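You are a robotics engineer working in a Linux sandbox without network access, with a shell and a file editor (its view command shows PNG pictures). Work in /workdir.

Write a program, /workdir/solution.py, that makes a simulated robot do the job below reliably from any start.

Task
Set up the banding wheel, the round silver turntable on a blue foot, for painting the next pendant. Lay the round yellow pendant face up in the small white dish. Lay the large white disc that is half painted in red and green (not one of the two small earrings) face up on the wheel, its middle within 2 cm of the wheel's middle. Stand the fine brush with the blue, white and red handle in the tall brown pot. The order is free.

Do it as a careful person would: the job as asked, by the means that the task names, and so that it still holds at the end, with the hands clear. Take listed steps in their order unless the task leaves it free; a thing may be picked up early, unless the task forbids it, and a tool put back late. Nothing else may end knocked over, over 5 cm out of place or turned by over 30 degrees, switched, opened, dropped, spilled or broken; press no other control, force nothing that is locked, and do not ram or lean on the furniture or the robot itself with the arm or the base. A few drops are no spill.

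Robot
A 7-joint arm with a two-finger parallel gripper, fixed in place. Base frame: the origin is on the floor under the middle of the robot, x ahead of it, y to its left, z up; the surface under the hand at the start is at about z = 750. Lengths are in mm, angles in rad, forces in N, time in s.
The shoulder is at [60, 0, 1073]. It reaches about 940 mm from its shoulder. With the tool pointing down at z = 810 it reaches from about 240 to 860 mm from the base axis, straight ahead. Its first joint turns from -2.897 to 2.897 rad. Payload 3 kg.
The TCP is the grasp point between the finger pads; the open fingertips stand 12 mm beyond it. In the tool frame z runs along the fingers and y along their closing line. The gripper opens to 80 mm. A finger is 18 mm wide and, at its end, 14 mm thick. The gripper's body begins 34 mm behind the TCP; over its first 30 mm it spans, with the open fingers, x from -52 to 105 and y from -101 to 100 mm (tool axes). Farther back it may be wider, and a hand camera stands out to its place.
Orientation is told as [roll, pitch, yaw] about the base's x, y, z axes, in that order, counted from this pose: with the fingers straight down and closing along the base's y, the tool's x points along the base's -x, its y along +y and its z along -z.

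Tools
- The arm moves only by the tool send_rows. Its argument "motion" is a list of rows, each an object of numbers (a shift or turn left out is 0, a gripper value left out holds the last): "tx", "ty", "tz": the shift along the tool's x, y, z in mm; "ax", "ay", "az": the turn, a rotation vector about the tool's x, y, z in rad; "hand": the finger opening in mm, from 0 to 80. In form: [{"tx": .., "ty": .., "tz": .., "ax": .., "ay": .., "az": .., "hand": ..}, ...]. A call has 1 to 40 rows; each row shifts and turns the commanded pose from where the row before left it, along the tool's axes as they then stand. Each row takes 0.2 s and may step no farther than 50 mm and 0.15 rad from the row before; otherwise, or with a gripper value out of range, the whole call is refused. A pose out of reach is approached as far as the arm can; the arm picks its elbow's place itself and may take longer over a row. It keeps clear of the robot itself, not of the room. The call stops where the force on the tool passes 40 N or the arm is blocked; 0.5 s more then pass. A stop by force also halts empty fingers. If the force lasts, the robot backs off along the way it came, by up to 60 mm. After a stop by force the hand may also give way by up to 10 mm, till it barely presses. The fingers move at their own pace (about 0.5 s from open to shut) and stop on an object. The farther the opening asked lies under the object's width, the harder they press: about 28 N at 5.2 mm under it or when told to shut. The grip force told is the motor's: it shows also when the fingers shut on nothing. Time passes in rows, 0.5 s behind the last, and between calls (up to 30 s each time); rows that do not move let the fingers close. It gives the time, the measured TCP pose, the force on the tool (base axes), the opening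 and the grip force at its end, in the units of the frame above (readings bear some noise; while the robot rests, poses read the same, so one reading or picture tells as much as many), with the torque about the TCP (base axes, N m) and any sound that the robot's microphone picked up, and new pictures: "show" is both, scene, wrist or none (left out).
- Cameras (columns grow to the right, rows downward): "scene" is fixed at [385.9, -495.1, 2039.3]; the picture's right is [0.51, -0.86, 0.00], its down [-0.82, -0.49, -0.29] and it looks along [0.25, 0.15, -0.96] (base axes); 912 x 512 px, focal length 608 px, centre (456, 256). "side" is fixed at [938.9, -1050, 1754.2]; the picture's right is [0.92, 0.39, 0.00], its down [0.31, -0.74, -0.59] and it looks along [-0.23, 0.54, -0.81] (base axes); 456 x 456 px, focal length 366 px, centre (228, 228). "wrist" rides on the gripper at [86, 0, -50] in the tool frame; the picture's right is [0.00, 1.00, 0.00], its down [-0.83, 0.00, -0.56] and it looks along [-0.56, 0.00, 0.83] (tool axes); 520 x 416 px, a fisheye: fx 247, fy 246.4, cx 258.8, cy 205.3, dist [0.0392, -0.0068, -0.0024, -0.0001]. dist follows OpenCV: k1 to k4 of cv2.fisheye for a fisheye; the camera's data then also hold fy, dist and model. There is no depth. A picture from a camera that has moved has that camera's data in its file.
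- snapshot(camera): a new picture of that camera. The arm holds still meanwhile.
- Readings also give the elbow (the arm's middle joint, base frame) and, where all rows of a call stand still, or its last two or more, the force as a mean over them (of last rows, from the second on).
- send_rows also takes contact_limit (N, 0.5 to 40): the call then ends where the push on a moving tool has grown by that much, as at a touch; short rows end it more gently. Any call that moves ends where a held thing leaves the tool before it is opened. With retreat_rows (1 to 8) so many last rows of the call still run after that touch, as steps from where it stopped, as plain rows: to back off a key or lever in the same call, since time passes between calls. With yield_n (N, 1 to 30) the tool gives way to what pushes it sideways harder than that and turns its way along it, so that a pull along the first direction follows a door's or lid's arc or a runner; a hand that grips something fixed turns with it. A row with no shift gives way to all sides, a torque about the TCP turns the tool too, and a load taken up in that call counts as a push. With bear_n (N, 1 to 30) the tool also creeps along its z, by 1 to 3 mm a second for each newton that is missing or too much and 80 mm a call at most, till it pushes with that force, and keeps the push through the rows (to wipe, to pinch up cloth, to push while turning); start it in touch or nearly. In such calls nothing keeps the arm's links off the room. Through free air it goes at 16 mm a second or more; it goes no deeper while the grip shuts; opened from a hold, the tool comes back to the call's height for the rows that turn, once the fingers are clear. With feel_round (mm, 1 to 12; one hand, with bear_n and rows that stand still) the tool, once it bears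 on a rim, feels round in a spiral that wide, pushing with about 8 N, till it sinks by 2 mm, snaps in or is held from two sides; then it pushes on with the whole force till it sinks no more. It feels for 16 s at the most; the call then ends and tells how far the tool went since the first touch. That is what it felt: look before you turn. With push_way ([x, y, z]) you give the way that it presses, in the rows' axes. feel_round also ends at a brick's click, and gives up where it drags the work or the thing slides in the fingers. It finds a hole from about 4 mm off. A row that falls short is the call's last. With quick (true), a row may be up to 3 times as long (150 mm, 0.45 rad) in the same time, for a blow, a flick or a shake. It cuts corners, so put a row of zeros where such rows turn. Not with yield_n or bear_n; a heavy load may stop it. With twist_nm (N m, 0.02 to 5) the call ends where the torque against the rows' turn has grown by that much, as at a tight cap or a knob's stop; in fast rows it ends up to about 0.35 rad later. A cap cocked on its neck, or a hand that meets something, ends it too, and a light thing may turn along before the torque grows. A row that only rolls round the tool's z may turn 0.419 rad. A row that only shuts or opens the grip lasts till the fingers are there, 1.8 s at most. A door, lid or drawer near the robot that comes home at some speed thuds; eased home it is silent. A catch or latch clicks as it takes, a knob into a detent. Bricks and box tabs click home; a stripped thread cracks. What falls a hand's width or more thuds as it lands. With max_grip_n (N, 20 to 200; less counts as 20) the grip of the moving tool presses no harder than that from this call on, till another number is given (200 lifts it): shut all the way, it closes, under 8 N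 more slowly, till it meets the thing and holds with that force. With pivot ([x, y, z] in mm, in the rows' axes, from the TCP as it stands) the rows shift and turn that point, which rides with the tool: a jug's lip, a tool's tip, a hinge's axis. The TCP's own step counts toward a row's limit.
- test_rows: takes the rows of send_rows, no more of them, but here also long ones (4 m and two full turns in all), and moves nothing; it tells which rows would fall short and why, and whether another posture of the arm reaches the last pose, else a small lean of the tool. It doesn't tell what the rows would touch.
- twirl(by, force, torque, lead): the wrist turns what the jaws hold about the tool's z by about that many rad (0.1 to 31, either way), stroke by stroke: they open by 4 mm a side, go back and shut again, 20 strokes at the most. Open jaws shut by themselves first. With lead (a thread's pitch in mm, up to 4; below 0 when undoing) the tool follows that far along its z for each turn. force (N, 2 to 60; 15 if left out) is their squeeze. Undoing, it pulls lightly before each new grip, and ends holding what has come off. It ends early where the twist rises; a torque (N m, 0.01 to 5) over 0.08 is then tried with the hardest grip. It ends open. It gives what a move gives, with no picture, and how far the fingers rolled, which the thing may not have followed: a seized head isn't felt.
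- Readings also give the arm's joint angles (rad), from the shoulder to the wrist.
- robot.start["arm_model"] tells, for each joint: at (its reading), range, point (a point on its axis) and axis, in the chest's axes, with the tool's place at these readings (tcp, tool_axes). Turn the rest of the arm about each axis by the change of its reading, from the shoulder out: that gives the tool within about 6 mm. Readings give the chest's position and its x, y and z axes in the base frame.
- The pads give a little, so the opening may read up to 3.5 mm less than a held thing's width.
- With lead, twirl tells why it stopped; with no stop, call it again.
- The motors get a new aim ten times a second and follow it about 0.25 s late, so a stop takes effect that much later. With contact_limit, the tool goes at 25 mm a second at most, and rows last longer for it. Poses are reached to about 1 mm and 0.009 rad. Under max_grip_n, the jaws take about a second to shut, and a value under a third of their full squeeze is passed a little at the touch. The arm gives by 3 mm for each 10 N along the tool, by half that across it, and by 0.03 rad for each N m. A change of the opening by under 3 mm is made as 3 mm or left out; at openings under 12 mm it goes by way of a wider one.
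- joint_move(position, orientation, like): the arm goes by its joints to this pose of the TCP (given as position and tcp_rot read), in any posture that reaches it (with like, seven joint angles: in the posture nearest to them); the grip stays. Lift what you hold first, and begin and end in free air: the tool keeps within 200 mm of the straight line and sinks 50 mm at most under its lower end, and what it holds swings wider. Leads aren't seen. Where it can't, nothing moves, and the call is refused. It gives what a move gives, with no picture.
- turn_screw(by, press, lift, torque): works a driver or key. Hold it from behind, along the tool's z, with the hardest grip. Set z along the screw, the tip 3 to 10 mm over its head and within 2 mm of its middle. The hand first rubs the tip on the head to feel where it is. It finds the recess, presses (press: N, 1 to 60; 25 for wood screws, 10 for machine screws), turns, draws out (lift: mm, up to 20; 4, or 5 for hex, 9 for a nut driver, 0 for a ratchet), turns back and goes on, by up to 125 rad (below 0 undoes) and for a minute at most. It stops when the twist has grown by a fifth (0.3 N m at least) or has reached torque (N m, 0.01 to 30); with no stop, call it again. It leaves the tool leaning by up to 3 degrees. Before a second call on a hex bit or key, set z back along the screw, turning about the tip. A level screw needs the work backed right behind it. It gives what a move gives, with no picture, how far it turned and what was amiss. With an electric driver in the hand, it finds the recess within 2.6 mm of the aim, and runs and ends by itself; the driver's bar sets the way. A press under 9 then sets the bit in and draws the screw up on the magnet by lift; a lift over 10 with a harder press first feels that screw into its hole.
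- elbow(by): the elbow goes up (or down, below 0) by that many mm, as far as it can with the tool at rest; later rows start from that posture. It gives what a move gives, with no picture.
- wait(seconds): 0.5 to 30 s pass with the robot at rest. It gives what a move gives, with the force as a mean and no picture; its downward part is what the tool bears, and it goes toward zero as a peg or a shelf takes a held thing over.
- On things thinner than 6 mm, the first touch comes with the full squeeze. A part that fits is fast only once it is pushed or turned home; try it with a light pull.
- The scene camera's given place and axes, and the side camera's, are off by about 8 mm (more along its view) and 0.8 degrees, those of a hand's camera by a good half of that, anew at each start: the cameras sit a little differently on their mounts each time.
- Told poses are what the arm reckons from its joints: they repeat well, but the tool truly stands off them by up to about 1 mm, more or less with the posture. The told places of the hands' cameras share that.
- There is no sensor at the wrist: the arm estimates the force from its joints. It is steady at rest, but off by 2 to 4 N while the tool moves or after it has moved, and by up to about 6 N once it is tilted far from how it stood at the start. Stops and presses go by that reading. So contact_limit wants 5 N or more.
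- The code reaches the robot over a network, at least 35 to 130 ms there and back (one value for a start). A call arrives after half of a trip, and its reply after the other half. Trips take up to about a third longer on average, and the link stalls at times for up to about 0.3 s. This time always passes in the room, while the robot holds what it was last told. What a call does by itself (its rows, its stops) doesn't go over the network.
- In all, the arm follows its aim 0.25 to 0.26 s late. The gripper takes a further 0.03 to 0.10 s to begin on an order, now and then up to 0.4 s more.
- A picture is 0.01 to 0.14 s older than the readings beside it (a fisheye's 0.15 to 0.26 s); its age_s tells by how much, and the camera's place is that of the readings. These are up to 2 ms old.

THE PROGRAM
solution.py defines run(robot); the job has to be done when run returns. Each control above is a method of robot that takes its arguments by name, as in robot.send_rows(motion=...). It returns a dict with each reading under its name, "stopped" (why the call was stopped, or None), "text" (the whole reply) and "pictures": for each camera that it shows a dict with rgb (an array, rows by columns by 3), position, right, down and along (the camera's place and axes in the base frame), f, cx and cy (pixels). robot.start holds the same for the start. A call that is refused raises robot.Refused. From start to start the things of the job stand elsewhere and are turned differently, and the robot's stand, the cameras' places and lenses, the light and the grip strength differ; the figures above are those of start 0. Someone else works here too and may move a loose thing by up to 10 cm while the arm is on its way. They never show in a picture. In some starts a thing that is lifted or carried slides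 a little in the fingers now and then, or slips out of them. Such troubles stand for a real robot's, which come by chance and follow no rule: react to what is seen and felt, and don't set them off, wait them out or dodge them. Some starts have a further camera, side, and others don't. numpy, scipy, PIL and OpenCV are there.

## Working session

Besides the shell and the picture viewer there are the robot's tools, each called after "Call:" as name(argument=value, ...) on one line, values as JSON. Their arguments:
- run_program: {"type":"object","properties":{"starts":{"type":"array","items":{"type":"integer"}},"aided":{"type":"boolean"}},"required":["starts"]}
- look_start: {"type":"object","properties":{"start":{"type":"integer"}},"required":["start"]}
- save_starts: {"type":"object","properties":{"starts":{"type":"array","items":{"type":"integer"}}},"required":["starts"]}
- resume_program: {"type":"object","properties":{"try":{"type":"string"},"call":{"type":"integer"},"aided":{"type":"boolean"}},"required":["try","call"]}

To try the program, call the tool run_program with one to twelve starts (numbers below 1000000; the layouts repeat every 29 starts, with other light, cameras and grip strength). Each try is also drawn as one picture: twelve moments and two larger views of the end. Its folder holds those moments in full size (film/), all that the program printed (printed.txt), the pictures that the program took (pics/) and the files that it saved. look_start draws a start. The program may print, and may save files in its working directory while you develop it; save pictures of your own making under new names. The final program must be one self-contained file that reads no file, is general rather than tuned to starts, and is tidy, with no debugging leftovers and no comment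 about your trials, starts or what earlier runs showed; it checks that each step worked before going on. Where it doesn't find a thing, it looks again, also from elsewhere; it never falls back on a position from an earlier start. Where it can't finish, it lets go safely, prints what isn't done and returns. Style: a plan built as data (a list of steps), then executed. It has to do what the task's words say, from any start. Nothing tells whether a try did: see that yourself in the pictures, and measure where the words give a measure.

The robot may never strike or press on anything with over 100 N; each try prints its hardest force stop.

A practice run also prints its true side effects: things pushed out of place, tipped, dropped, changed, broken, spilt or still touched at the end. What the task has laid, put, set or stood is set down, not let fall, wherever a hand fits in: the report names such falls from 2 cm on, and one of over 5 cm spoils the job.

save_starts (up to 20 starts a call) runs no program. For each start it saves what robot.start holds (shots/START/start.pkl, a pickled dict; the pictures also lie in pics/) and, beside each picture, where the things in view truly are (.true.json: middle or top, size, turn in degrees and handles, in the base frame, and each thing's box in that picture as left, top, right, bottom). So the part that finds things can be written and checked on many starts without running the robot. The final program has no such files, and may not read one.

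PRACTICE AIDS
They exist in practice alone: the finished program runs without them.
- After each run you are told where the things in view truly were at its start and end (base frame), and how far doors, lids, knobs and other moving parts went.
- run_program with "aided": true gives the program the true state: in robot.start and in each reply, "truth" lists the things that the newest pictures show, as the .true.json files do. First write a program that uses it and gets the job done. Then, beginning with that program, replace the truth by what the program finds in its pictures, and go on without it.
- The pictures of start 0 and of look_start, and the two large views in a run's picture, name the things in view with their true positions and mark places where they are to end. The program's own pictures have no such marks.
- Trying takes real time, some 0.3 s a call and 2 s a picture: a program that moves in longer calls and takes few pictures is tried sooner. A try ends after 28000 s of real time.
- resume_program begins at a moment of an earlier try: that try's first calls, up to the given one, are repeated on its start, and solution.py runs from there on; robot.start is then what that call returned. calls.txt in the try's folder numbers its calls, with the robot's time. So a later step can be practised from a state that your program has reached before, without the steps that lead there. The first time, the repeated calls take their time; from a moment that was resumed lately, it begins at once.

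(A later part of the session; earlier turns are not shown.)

```bash
cd /workdir && ls && cat mk.sh && wc -l src/* && cat src/a_head.py src/c_pose.py src/b_vision.py
```

```text
core.py
dev.py
ds.py
exp1.py
exp2.py
exp3.py
exp4.py
exp5.py
geo.py
held.pkl
ik.py
lib0.py
mk.sh
mont.py
pics
runs
shots
solution.py
src
start0
t1.py
t10.py
t11.py
t12.py
t13.py
t14.py
t2.py
t3.py
t4.py
t5.py
t6.py
t7.py
t8.py
t9.py
tab.py
there.pkl
v
vw.py
cat src/a_head.py src/c_pose.py src/b_vision.py $(ls src/[d-y]_*.py 2>/dev/null) > core.py
if [ "$1" = dev ]; then cat core.py dev.py > solution.py; fi
if [ "$1" = final ]; then cp core.py solution.py; fi
   58 src/a_head.py
  289 src/b_vision.py
   45 src/c_pose.py
  158 src/d_brush.py
   24 src/e_clutter.py
  128 src/f_arm.py
  175 src/g_bench.py
  281 src/h_job.py
 1158 total
"""Sets up the banding wheel for the next pendant.

The yellow pendant goes into the white dish, the half-painted disc onto the middle of the wheel, and the
fine brush, bristles up, into the brown pot. Lengths are in mm, angles in rad, positions in the base frame.
"""
from dataclasses import dataclass
from functools import cached_property
from typing import Callable

import cv2
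import numpy as np
from scipy.optimize import least_squares
from scipy.spatial.transform import Rotation

TABLE = 750.0
SHOULDER = np.array([60.0, 0.0, 1073.0])
UP = np.array([0.0, 0.0, 1.0])
NIP = np.array([0.0, 0.0, 10.0])    # where the fingertips hold a thin thing, in the tool's frame


class Trouble(Exception):
    """Something did not go as expected; the step is begun anew."""


class Missing(Trouble):
    """A thing was searched for all over the table, in vain."""


# ---------------------------------------------------------------------------------------------- geometry

def heading(angle):
    """Level unit vector(s) at that angle from the base's x."""
    angle = np.asarray(angle, float)
    return np.stack([np.cos(angle), np.sin(angle), np.zeros_like(angle)], -1)


def angle_of(vector):
    return float(np.arctan2(vector[1], vector[0]))


def wrap(angle, low=-np.pi):
    return (angle - low) % (2 * np.pi) + low


def at_height(point, z):
    return np.array([point[0], point[1], z], float)


def apart(a, b):
    """Level distance between two points."""
    return float(np.hypot(a[0] - b[0], a[1] - b[1]))


def bearing(point):
    """Direction of a point as seen from the shoulder."""
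    return angle_of(point - SHOULDER)


@dataclass(frozen=True)
class Pose:
    """A pose of the tool. At yaw 0 the camera is on the robot's side of the hand; tilt above 0 raises it."""
    point: np.ndarray
    yaw: float
    tilt: float = 0.0
    roll: float = 0.0

    @property
    def angles(self):
        return np.array([self.yaw, self.tilt, self.roll])

    @cached_property
    def axes(self):
        return Rotation.from_euler("ZYX", [self.yaw, np.pi + self.tilt, self.roll]).as_matrix()

    def to_base(self, points):
        return self.point + np.asarray(points) @ self.axes.T

    def to_tool(self, points):
        return (points - self.point) @ self.axes

    def shifted(self, shift):
        return Pose(self.point + shift, *self.angles)

    def raised_to(self, z):
        return self.shifted(UP * (z - self.point[2]))

    def toward(self, other, share):
        return Pose(self.point + share * (other.point - self.point),
                    *(self.angles + share * (other.angles - self.angles)))

    def drawn_in(self, reach):
        """This pose, moved toward the robot till it is no farther out than reach."""
        return self.shifted(-heading(bearing(self.point)) * max(0.0, apart(self.point, SHOULDER) - reach))

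    def is_near(self, other):
        return np.linalg.norm(self.point - other.point) < 4 and np.abs(self.axes - other.axes).max() < 0.02

    @staticmethod
    def from_axes(point, axes):
        yaw, tilt, roll = Rotation.from_matrix(np.diag([-1.0, 1.0, -1.0]) @ axes).as_euler("ZYX")
        return Pose(np.array(point, float), -yaw, tilt, roll)


# ----------------------------------------------------------------------------------------------- pictures

class View:
    """A picture with its camera. A wrist picture also knows the hand and its load, which hide part of it."""

    def __init__(self, picture, tool=None, opening=80.0, mount_error=np.zeros(6), load=None):
        self.picture, self.tool, self.opening, self.load = picture, tool, opening, load
        self.origin = np.array(picture["position"], float)
        self.axes = np.array([picture["right"], picture["down"], picture["along"]], float).T
        if tool is not None:
            self.origin = self.origin + tool.axes @ mount_error[:3]
            self.axes = Rotation.from_rotvec(tool.axes @ mount_error[3:]).as_matrix() @ self.axes
        self.focus = np.array([picture["f"], picture.get("fy", picture["f"])])
        self.centre = np.array([picture["cx"], picture["cy"]])
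        self.fisheye = picture.get("model") == "fisheye"

    @cached_property
    def rgb(self):
        """The picture with its colour cast taken out and its middling grey at 100."""
        rgb = self.picture["rgb"].astype(np.float32)
        plain = rgb[::4, ::4].reshape(-1, 3)
        return rgb * (100 / np.median(plain[plain.sum(1) > 45], 0))

    def bend(self, angle):
        return angle * np.polyval([*self.picture["dist"][::-1], 1.0], angle ** 2)

    def project(self, points):
        local = (points - self.origin) @ self.axes
        across, depth = local[..., :2], local[..., 2:]
        if not self.fisheye:
            return self.centre + self.focus * across / np.maximum(depth, 1.0)
        off = np.linalg.norm(across, axis=-1, keepdims=True) + 1e-9
        return self.centre + self.focus * self.bend(np.minimum(np.arctan2(off, depth), 1.5)) * across / off

    def on_level(self, pixels, z):
        """Where the rays through these pixels meet the level z."""
        across = (pixels - self.centre) / self.focus
        if self.fisheye:
            off = np.linalg.norm(across, axis=-1, keepdims=True) + 1e-9
            angles = np.linspace(0, 1.4, 300)
            across = across / off * np.tan(np.interp(off, self.bend(angles), angles))
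        rays = across @ self.axes[:, :2].T + self.axes[:, 2]
        return self.origin + rays * (z - self.origin[2]) / rays[..., 2:]

    def sample(self, points, image=None):
        pixels = self.project(points).astype(np.float32)
        grid = pixels.reshape(-1, pixels.shape[-2], 2)
        values = cv2.remap(self.rgb if image is None else image, grid, None, cv2.INTER_LINEAR,
                           borderMode=cv2.BORDER_REPLICATE)
        return values.reshape(points.shape[:-1] + values.shape[2:])

    def sees(self, points):
        """Which points lie in the picture and are not hidden by the hand."""
        pixels = self.project(points)
        seen = ((pixels > 2) & (pixels < np.array(self.picture["rgb"].shape[1::-1]) - 3)).all(-1)
        if self.tool is None:
            return seen
        seen &= np.linalg.norm((pixels - self.centre) / self.focus, axis=-1) < 1.08
        eye = self.tool.to_tool(self.origin)
        rays = self.tool.to_tool(points) - eye
        for x in (10.0, -10.0):
            crossing = eye + rays * (x - eye[0]) / np.minimum(rays[..., :1], -1e-3)
            beyond_pad, z = np.abs(crossing[..., 1]) - self.opening / 2, crossing[..., 2]
            seen &= ~((z < 15) & (beyond_pad > np.where(z < -6, 2 - z / 2, -2)) & (beyond_pad < 32))
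        if isinstance(self.load, Round):
            crossing = eye + rays * (NIP[2] - eye[2]) / np.maximum(rays[..., 2:], 1e-3)
            seen &= np.linalg.norm(crossing[..., :2], axis=-1) > self.load.radius + 6
        return seen & ~behind_gripper(rays)


def behind_gripper(rays):
    """Which rays from the wrist camera (in the tool's axes) end on the gripper's body."""
    return rays[..., 2] < -0.29 * rays[..., 0]


def level_grid(centre, half, step):
    """A square of points on the level of centre, indexed [x, y]."""
    offsets = np.arange(-half, half + step / 2, step)
    return centre + np.stack([*np.meshgrid(offsets, offsets, indexing="ij"), np.zeros((len(offsets),) * 2)], -1)


def tint(rgb, strong, weak):
    """By what share the weakest of the strong channels stands over the strongest of the weak ones."""
    return (rgb[..., strong].min(-1) - rgb[..., weak].max(-1)) / (rgb.max(-1) + 25)


def red(rgb):
    return tint(rgb, [0], [1, 2])


def green(rgb):
    return tint(rgb, [1], [0, 2])


def blue(rgb):
    return tint(rgb, [2], [0])


def yellow(rgb):
    return tint(rgb, [0, 1], [2])


def light(rgb):
    return 0.5 * np.log((rgb.max(-1) + 25) / 125)


def pink(rgb):
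    return rgb @ [0.5, -1.0, 0.5] / (rgb.max(-1) + 25)


def off_grey(rgb):
    """How far a colour is toward green or pink, which neither the wood nor a tint of the light makes."""
    return np.abs(pink(rgb))


def painted(rgb):
    """White or coloured paint, as against the dark table and the bluish silver of the wheel."""
    return light(rgb) - 0.7 * np.maximum(blue(rgb), 0) + 1.5 * off_grey(rgb)


def pale(rgb):
    """White or silver; against the brown table it comes out somewhat blue."""
    return (light(rgb) > 0) & (off_grey(rgb) < 0.1) & (blue(rgb) > -0.12) & (blue(rgb) < 0.48)


# ------------------------------------------------------------------------------------------- round things

@dataclass(frozen=True)
class Round:
    """A round thing: its size, what sets it off against its ground, and a test of the colours on its top."""
    name: str
    radius: float
    height: float
    stands_out: Callable
    looks_right: Callable
    wall: float = 0.0
    foot_radius: float = 0.0

    @property
    def opening(self):
        return min(80.0, 2 * self.radius + 18)

    @property
    def grip_widths(self):
        return 2 * self.radius - 4.5, 2 * self.radius + 2

    def footprint(self, sighting, margin):
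        return sighting.centre + (self.radius + margin) * AROUND

    def find(self, view, around, half):
        return find_round(view, self, around, half)


def is_wheel(rgb, ring):
    return np.mean(pale(rgb[ring > 0.5])) > 0.6


def is_dish(rgb, ring):
    return np.mean(pale(rgb[ring > 0.75])) > 0.6


def is_pot(rgb, ring):
    wall = rgb[ring > 0.8]
    return (np.median(red(wall)) > 0.17 and np.median(yellow(wall)) > 0.02
            and np.percentile(light(rgb), 15) < -0.1)


def is_pendant(rgb, ring):
    return np.mean((yellow(rgb) > 0.38) & (np.abs(tint(rgb, [0], [1])) < 0.25)) > 0.7


def is_disc(rgb, ring):
    white = np.median(rgb.reshape(-1, 3), 0)
    paint = rgb * (200 / white)
    return pale(white) and 0.04 < np.mean(red(paint) > 0.2) < 0.3 and 0.015 < np.mean(green(paint) > 0.05) < 0.3


WHEEL = Round("banding wheel", 75.0, 54.0, light, is_wheel)
DISH = Round("white dish", 44.0, 26.0, light, is_dish)
POT = Round("brown pot", 36.0, 95.0, red, is_pot, wall=95.0, foot_radius=33.0)
PENDANT = Round("yellow pendant", 28.0, 3.0, yellow, is_pendant)
DISC = Round("half-painted disc", 33.0, 3.0, painted, is_disc)
FLOOR = 4.0    # height of the floor inside the dish and the pot
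AROUND = heading(np.linspace(0, 2 * np.pi, 72, endpoint=False))


@dataclass
class Sighting:
    """Where a thing was seen: the middle of its top (or of the brush), and how well the picture fitted."""
    centre: np.ndarray
    quality: float
    edge: np.ndarray = None
    along: np.ndarray = None


def outline(view, thing, centre):
    """The thing's silhouette, drawn on the level of its top: one point for each direction AROUND."""
    rim = centre + thing.radius * AROUND
    if not thing.wall:
        return rim
    drop = view.origin[2] - centre[2]
    foot = centre - thing.wall * UP + thing.foot_radius * AROUND
    foot = view.origin + (foot - view.origin) * drop / (drop + thing.wall)
    return np.where((((foot - rim) * AROUND).sum(1) > 0)[:, None], foot, rim)


def fit_round(view, thing, centre):
    """Fits the thing's silhouette to the edges in the picture, starting from centre."""
    blur = max(1.0, np.linalg.norm(centre - view.origin) / view.focus[0])
    swell = 0.0
    for reach in (8.0, 5.0, 3.0):
        offsets = np.arange(-reach - 2 * blur, reach + 2 * blur, blur / 3)
        line = outline(view, thing, centre)
        points = line[:, None] + AROUND[:, None] * (offsets + swell)[:, None]
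        profile = cv2.GaussianBlur(thing.stands_out(view.sample(points)), (7, 1), 1.2)
        fall = profile[:, :-6] - profile[:, 6:]
        place = offsets[3:-3][fall.argmax(1)] + swell
        seen = view.sees(points[:, [0, -1]]).all(1)
        sharp = seen & (fall.max(1) > 0.05)
        if sharp.sum() < 20:
            return None
        model = np.c_[AROUND[:, :2], np.ones(len(AROUND))]
        shift = least_squares(lambda s: [*(model[sharp] @ s - place[sharp]), *[0.15 * s[2]] * 20],
                              [0, 0, swell], loss="cauchy", f_scale=0.6 * blur).x
        centre, swell = centre + [shift[0], shift[1], 0], shift[2]
    fits = sharp & (np.abs(model @ shift - place) < 0.5 + 0.7 * blur)
    rings = np.sqrt(np.linspace(0.02, 0.85, 14))
    top = centre + AROUND[:, None] * (rings * (thing.radius + swell))[:, None]
    top_seen = view.sees(top)
    if (abs(swell) > 0.09 * thing.radius + 0.5 * blur or fits.sum() < max(26, 0.6 * seen.sum())
            or not thing.looks_right(view.sample(top)[top_seen], np.broadcast_to(rings, top.shape[:2])[top_seen])):
        return None
    quality = fits.mean() - abs(swell) / thing.radius
    return Sighting(centre, quality, edge=view.project((line + AROUND * place[:, None])[fits]))


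def find_round(view, thing, around, half):
    """All sightings of the thing within half of around, which lies on the level of its top; the best first."""
    step = 2.0 if half < 250 else 3.0
    grid = level_grid(around, half + thing.radius, step)
    score = cv2.GaussianBlur(thing.stands_out(view.sample(grid)), (0, 0), 0.7)
    score[~view.sees(grid)] = np.nan
    pad = int(thing.radius / step) + 6
    score = np.pad(score, pad, constant_values=np.nan)

    def shifted(offset):
        i, j = pad + np.rint(offset[:2] / step).astype(int)
        return score[i:i + grid.shape[0], j:j + grid.shape[1]]

    gap = 3 + 0.04 * thing.radius
    votes = sum(np.nan_to_num(np.clip(shifted(way * (thing.radius - gap)) - shifted(way * (thing.radius + gap)),
                                      -0.05, 0.12)) for way in AROUND[::2]) / (36 * 0.12)
    votes = cv2.GaussianBlur(votes, (0, 0), 1.0)
    found = []
    for _ in range(12):
        peak = np.unravel_index(votes.argmax(), votes.shape)
        if votes[peak] < 0.25:
            break
        found.append(fit_round(view, thing, grid[peak]))
        votes[np.linalg.norm(grid - grid[peak], axis=-1) < 0.7 * thing.radius] = 0
    return sorted(filter(None, found), key=lambda sighting: -sighting.quality)


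def rim_is_there(view, thing, centre):
    """Whether what a close view shows of a pale rim is where it should be."""
    across = centre + AROUND[:, None] * (thing.radius + np.array([-4.0, -2.5, -1.0, 0.5, 8.0]))[:, None]
    shade = light(view.sample(across))[view.sees(across).all(1)]
    return len(shade) < 5 or np.mean(shade[:, :-1].max(1) - shade[:, -1] > 0.05) > 0.55


def pot_is_there(view, centre):
    """Whether what shows of the pot's mouth past the fingers is brown or dark."""
    mouth = centre + AROUND[:, None] * np.arange(9, 31, 3)[:, None]
    rgb = view.sample(mouth)[view.sees(mouth) & (np.abs(view.tool.to_tool(mouth)[..., 1]) > 6)]
    return len(rgb) < 5 or np.mean((red(rgb) > 0.2) | (light(rgb) < -0.4)) > 0.7


def fit_mount(views, edges, centre):
    """The wrist camera's mounting error that makes the wheel's edge one and the same circle in all views."""
    def misfit(unknown):
        middle = centre + [*unknown[6:], 0]
        off = [np.linalg.norm(View(view.picture, view.tool, mount_error=unknown[:6]).on_level(edge, centre[2])
                              - middle, axis=1) - WHEEL.radius for view, edge in zip(views, edges)]
        return np.concatenate([*off, unknown[:3] / 10, unknown[3:6] / 0.01])

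    fit = least_squares(misfit, np.zeros(8), loss="soft_l1", x_scale=[1, 1, 1, 0.01, 0.01, 0.01, 1, 1])
    return fit.x[:6], centre + [*fit.x[6:], 0], float(np.sqrt(np.mean(fit.fun[:-6] ** 2)))
```

```bash
cd /workdir && cat src/d_brush.py src/e_clutter.py src/f_arm.py
```

```text
# ---------------------------------------------------------------------------------------------- the brush

@dataclass(frozen=True)
class Rod:
    """The brush. Places on it are counted from its middle toward the bristles."""
    name: str = "fine brush"
    half_length: float = 95.0
    height: float = 2.5
    opening: float = 17.0
    grip_widths: tuple = (1.8, 8.0)

    def footprint(self, sighting, margin):
        places, sides = np.meshgrid(np.linspace(-1, 1, 31) * (self.half_length + margin), [-margin, 0, margin])
        return (sighting.centre + np.outer(places, sighting.along) + np.outer(sides, np.cross(UP, sighting.along)))

    def find(self, view, around, half):
        return find_brush(view, around, half)


BRUSH = Rod()
RED_BAND, WHITE_BAND, BLUE_BAND = BANDS = (red, -95, -47), (light, -47, 32), (blue, 32, 67)


def band_strip(view, band, centre, along, across):
    """A band's colour at the places of it that the view shows (rows), at these offsets to its left (columns)."""
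    colour, first, last = band
    places = np.arange(first + 3, last - 2, 1.0)
    middle = centre + places[:, None] * along
    seen = view.sees(middle)
    strip = cv2.blur(colour(view.sample(middle[:, None] + across[:, None] * np.cross(UP, along))), (1, 7))
    return places[seen], strip[seen]


def band_contrast(view, band, centre, along):
    """How well the band stands out as a thin line over most of its length; None if it is out of sight."""
    places, strip = band_strip(view, band, centre, along, np.arange(-7.0, 8.0))
    if len(places) < 12:
        return None
    return np.percentile(strip[:, 6:9].max(1) - np.maximum(strip[:, :3].min(1), strip[:, -3:].min(1)), 35)


def fit_brush(view, centre, along):
    """Fits the brush's line to its red and blue bands, and its place on that line to their ends."""
    across = np.arange(-12, 12.1, 0.5)
    for _ in range(3):
        marks = []
        for band in (RED_BAND, BLUE_BAND):
            places, strip = band_strip(view, band, centre, along, across)
            if len(places) < 12:
                return None
            profile = np.convolve(np.median(strip, 0), np.hanning(9), "same")
            ridge = profile[14:-14] - np.maximum(profile[4:-24], profile[24:-4])
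            marks.append((places.mean(), across[14:-14][ridge.argmax()]))
        slope, side = np.polyfit(*np.transpose(marks), 1)
        centre, along = centre + side * np.cross(UP, along), heading(angle_of(along) + slope)
        places = np.arange(-125, 100, 0.5)
        line = view.sample(centre + places[:, None] * along)
        shifts, match = np.arange(-20, 20, 0.5), 0
        for colour, first, last in (RED_BAND, BLUE_BAND):
            total = np.cumsum(colour(line))
            for end, sign in ((first, 1), (last, -1)):
                before, at, after = (np.interp(end + shifts + step, places, total) for step in (-8, 0, 8))
                match = match + sign * (after - 2 * at + before)
        centre = centre + shifts[match.argmax()] * along
    on_red, on_white, on_blue = (band_contrast(view, band, centre, along) or 0.0 for band in BANDS)
    quality = min(on_red, on_blue, 4 * on_white)
    return Sighting(centre, quality, along=along) if quality > 0.07 else None


def find_brush(view, around, half):
    """All sightings of the lying brush within half of around; the best first."""
    step = 1.5 if half < 250 else 2.0
    grid = level_grid(around, half + BRUSH.half_length, step)
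    rgb, seen = view.sample(grid), view.sees(grid)
    wide = cv2.getStructuringElement(cv2.MORPH_ELLIPSE, (7, 7))
    thin = {colour: seen * np.minimum(cv2.morphologyEx(cv2.GaussianBlur(colour(rgb), (0, 0), 0.7),
                                                       cv2.MORPH_TOPHAT, wide), 0.15)
            for colour in (red, light, blue)}
    seeds = np.argwhere((thin[blue] > 0.04) & (thin[blue] == cv2.dilate(thin[blue], np.ones((2, 2)))))
    seeds = seeds[np.argsort(-thin[blue][tuple(seeds.T)])[:3000]]
    if not len(seeds):
        return []
    ways = heading(np.radians(np.arange(0, 360, 1.5)))
    seed_place = np.mean(BLUE_BAND[1:])

    def strength(colour, first, last):
        cells = [(seeds[:, None] + ways[:, :2] * (place - seed_place) / step).astype(np.float32)
                 for place in np.linspace(first + 4, last - 4, 6)]
        values = [cv2.remap(thin[colour], cell[..., 1], cell[..., 0], cv2.INTER_LINEAR) for cell in cells]
        return (np.mean(values, 0) + np.min(values, 0)) / 2

    score = np.minimum(strength(*RED_BAND), strength(*BLUE_BAND)) * (0.03 + strength(*WHITE_BAND))
    found = []
    for _ in range(8):
        seed, way = np.unravel_index(score.argmax(), score.shape)
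        found.append(fit_brush(view, grid[tuple(seeds[seed])] - seed_place * ways[way], ways[way]))
        score[np.linalg.norm(seeds - seeds[seed], axis=1) * step < 30] = 0
    return sorted(filter(None, found), key=lambda sighting: -sighting.quality)


class HeldBrush:
    """How the brush sits in the fingers: held near a place on it, with its bristles toward the camera.

    Its droop is the angle, from the tool's -x toward its z, at which the handle leaves the fingers. The brush can
    swing there, so each view adds to a belief over all droops, in which a change of droop has its price.
    """
    MARKS = ((pink, *RED_BAND[1:], 4), (*WHITE_BAND, 1), (*BLUE_BAND, 1), (lambda rgb: -pink(rgb), 84, 96, 1))
    SWING_PRICE = 40.0

    def __init__(self, place, droop):
        self.place = place
        self.droops = np.arange(droop, 1.5, 0.017)
        self.belief = -self.SWING_PRICE * (self.droops > droop)

    @property
    def droop(self):
        return self.droops[self.belief.argmax()]

    @property
    def end(self):
        """Where the end of the handle is, in the tool's frame."""
        return NIP + (BRUSH.half_length + self.place) * np.array([-np.cos(self.droop), 0, np.sin(self.droop)])

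    def watch(self, view):
        slides, places = np.arange(-24, 19, 3.0), np.arange(-95, 95.1, 2.5)
        to_bristles = np.stack([np.cos(self.droops), 0 * self.droops, -np.sin(self.droops)], -1)
        axis = NIP + to_bristles[:, None, None] * (places - self.place - slides[:, None])[..., None]
        pixels = view.project(view.tool.to_base(axis))
        weight = np.minimum(np.linalg.norm(np.gradient(pixels, axis=2), axis=-1), 4.0)
        weight *= ~behind_gripper(axis - view.tool.to_tool(view.origin))
        matches = []
        for aside in (-1.0, 0.0, 1.0):
            middle, left, right = (view.sample(view.tool.to_base(axis + [0, aside + y, 0])) for y in (0, -4.5, 4.5))
            match = -0.14 * (slides + 2) ** 2
            for colour, first, last, worth in self.MARKS:
                ridge = colour(middle) - np.maximum(colour(left), colour(right))
                evidence = (np.clip(ridge / 0.04, 0, 2.9) - 1) * weight
                match = match + worth * evidence[..., (places >= first) & (places < last)].sum(2)
            matches.append(match.max(1))
        self.belief = np.maximum(self.belief, self.belief.max() - self.SWING_PRICE) + np.max(matches, 0)


def brush_stands_in(view, pot):
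    """Whether the brush's white and blue bands show on some line from the pot's floor over its rim."""
    foot = at_height(pot, TABLE + FLOOR)[None, None] + 27 * AROUND[::2, None]
    along = pot + 28 * heading(np.linspace(0, 2 * np.pi, 144)) - foot
    along /= np.linalg.norm(along, axis=-1, keepdims=True)
    across = np.cross(along, pot - view.origin)
    across /= np.linalg.norm(across, axis=-1, keepdims=True) + 1e-9
    contrasts = []
    for colour, first, last in ((light, -10, WHITE_BAND[2]), BLUE_BAND):
        places = BRUSH.half_length + np.linspace(first + 6, last - 6, 6)
        line = foot[:, :, None] + along[:, :, None] * places[:, None]
        middle, left, right = (colour(view.sample(line + across[:, :, None] * side)) for side in (0, -6, 6))
        contrasts.append(np.median(middle - np.maximum(left, right), -1))
    return np.min(contrasts, 0).max() > 0.12


# ------------------------------------------------------------------------------------------------ clutter

class Clutter:
    """Where something stands on the table: at the points through which no view sees bare table."""

    def __init__(self, views, without):
        self.views = views
        self.masks = [self.covered(view, without) for view in views]

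    @staticmethod
    def covered(view, without):
        rgb = cv2.GaussianBlur(view.rgb, (0, 0), 1.0)
        crack = cv2.morphologyEx(light(rgb), cv2.MORPH_BLACKHAT, np.ones((13, 13)))
        mask = (off_grey(rgb) > 0.06) | (np.abs(blue(rgb)) > 0.3) | (light(rgb) > 0.2) | (crack > 0.17)
        mask = cv2.morphologyEx(mask.astype(np.uint8), cv2.MORPH_CLOSE, np.ones((5, 5)))
        cv2.fillConvexPoly(mask, cv2.convexHull(np.rint(view.project(without)).astype(np.int32)), 0)
        return mask.astype(np.float32)

    def at(self, points):
        """1 where a point is taken or was not seen, 0 where it is free."""
        return np.min([np.where(view.sees(points), view.sample(points, mask), 1.0)
                       for view, mask in zip(self.views, self.masks)], 0)


# ------------------------------------------------------------------------------------------------ the arm

def box_surface(xs, ys, zs):
    """Points about 9 mm apart on the faces of a box."""
    ticks = [np.linspace(low, high, int((high - low) / 9) + 2) for low, high in (xs, ys, zs)]
    points = np.stack(np.meshgrid(*ticks), -1).reshape(-1, 3)
    return points[((points == points.min(0)) | (points == points.max(0))).any(1)]


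HAND_BODY = np.vstack([box_surface((-32, 32), (-102, 102), (-106, -34)),
                       box_surface((-52, -32), (-22, 22), (-80, -34)),
                       box_surface((32, 105), (-18, 18), (-70, -34))])


def fingers(opening):
    one = np.vstack([box_surface((-9, 9), (opening / 2, opening / 2 + 14), (-6, 12)),
                     box_surface((-9, 9), (opening / 2, opening / 2 + 28), (-34, -14))])
    return np.vstack([one, one * [1, -1, 1]])


def wrist_at(pose):
    """The middle of the wrist: 207 mm behind the TCP and 88 mm off the tool's axis, toward the shoulder."""
    toward = pose.to_tool(SHOULDER)[:2]
    return pose.to_base([*(88 * toward / np.linalg.norm(toward)), -207])


def stretch(pose):
    return float(np.linalg.norm(wrist_at(pose) - SHOULDER))


def wrist_underside(pose):
    wrist = wrist_at(pose)
    return wrist - 60 * UP + level_grid(np.zeros(3), 75, 25).reshape(-1, 3) - 20 * heading(bearing(wrist))


class Slip(Trouble):
    def __init__(self, thing):
        super().__init__(f"the {thing.name} left the fingers")
        self.thing = thing


class Arm:
    """Moves the tool through poses, and knows what the fingers hold."""

    def __init__(self, robot):
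        self.robot = robot
        self.reading = robot.start
        self.load = None

    @property
    def pose(self):
        turn = Rotation.from_euler("xyz", self.reading["tcp_rot"]).as_matrix()
        pose = Pose.from_axes(self.reading["position"], turn @ np.diag([-1.0, 1.0, -1.0]))
        return Pose(pose.point, wrap(pose.yaw, bearing(pose.point) - 2.35), pose.tilt, pose.roll)

    @property
    def opening(self):
        return self.reading["width"]

    def rows(self, goals, paces, turn_pace=0.1, ramp=()):
        """Rows that lead through the goals, each at its pace in mm a row; ramp eases every start and stop."""
        rows, here = [], self.pose
        for goal, pace in zip(goals, np.broadcast_to(paces, len(goals))):
            span = max(np.linalg.norm(goal.point - here.point) / pace,
                       np.linalg.norm(goal.angles - here.angles) / turn_pace)
            steps = np.array([*ramp, *[1.0] * (int(max(0, span - 2 * sum(ramp))) + 1), *ramp[::-1]])
            for there in [here.toward(goal, share) for share in np.cumsum(steps) / steps.sum()]:
                turn = Rotation.from_matrix(here.axes.T @ there.axes).as_rotvec()
                rows.append(dict(zip(("tx", "ty", "tz", "ax", "ay", "az"),
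                                     map(float, [*here.to_tool(there.point), *turn]))))
                here = there
        return rows

    def can_follow(self, *goals):
        return "every row is in reach" in self.robot.test_rows(motion=self.rows(goals, 120, 0.35))

    def send(self, rows, **options):
        """Runs the rows; tells whether they ran to their end."""
        self.reading = self.robot.send_rows(motion=rows, **options)
        if self.load and not self.grips(self.load):
            lost, self.load = self.load, None
            raise Slip(lost)
        return not self.reading["stopped"]

    def grips(self, thing):
        narrowest, widest = thing.grip_widths
        return narrowest < self.opening < widest

    def move(self, *goals):
        """Goes through the goals in free air."""
        rows = self.rows(goals, *((25, 0.1) if self.load else (40, 0.13)), ramp=(0.25, 0.6))
        for first in range(0, len(rows), 40):
            if not self.send(rows[first:first + 40]):
                raise Trouble(f"the arm stopped: {self.reading['stopped']}")

    def lower(self, pose, beyond=0.0):
        """Feels its way down to the pose, and so much beyond; returns how far above the pose it came to rest.

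        The force reading jumps when a move begins, so an early touch counts once it is felt twice at one height.
        """
        gap = np.inf
        for _ in range(6):
            near = [pose.shifted(6 * UP)] if beyond and self.pose.point[2] > pose.point[2] + 8 else []
            rows = self.rows([*near, pose.shifted(-beyond * UP)], [*[5.0] * len(near), 1.5 if beyond else 5.0])
            arrived = self.send(rows[:40], contact_limit=6) and len(rows) <= 40
            before, gap = gap, self.pose.point[2] - pose.point[2]
            if arrived or gap < 1.5 or before - gap < 1.5:
                break
        return gap

    def set_fingers(self, opening):
        self.load = None
        if abs(opening - self.opening) > 2:
            self.send([{"hand": float(opening)}])

    def grip(self, thing):
        self.send([{"hand": thing.grip_widths[1] + 4}, {"hand": 0.0}, {}])
        if not self.grips(thing):
            width = self.opening
            self.set_fingers(thing.opening)
            raise Trouble(f"the fingers closed to {width:.0f} mm, which is not the {thing.name}")
        self.load = thing

    def picture(self):
        self.send([{}], show="wrist")
        return self.reading["pictures"]["wrist"]
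```

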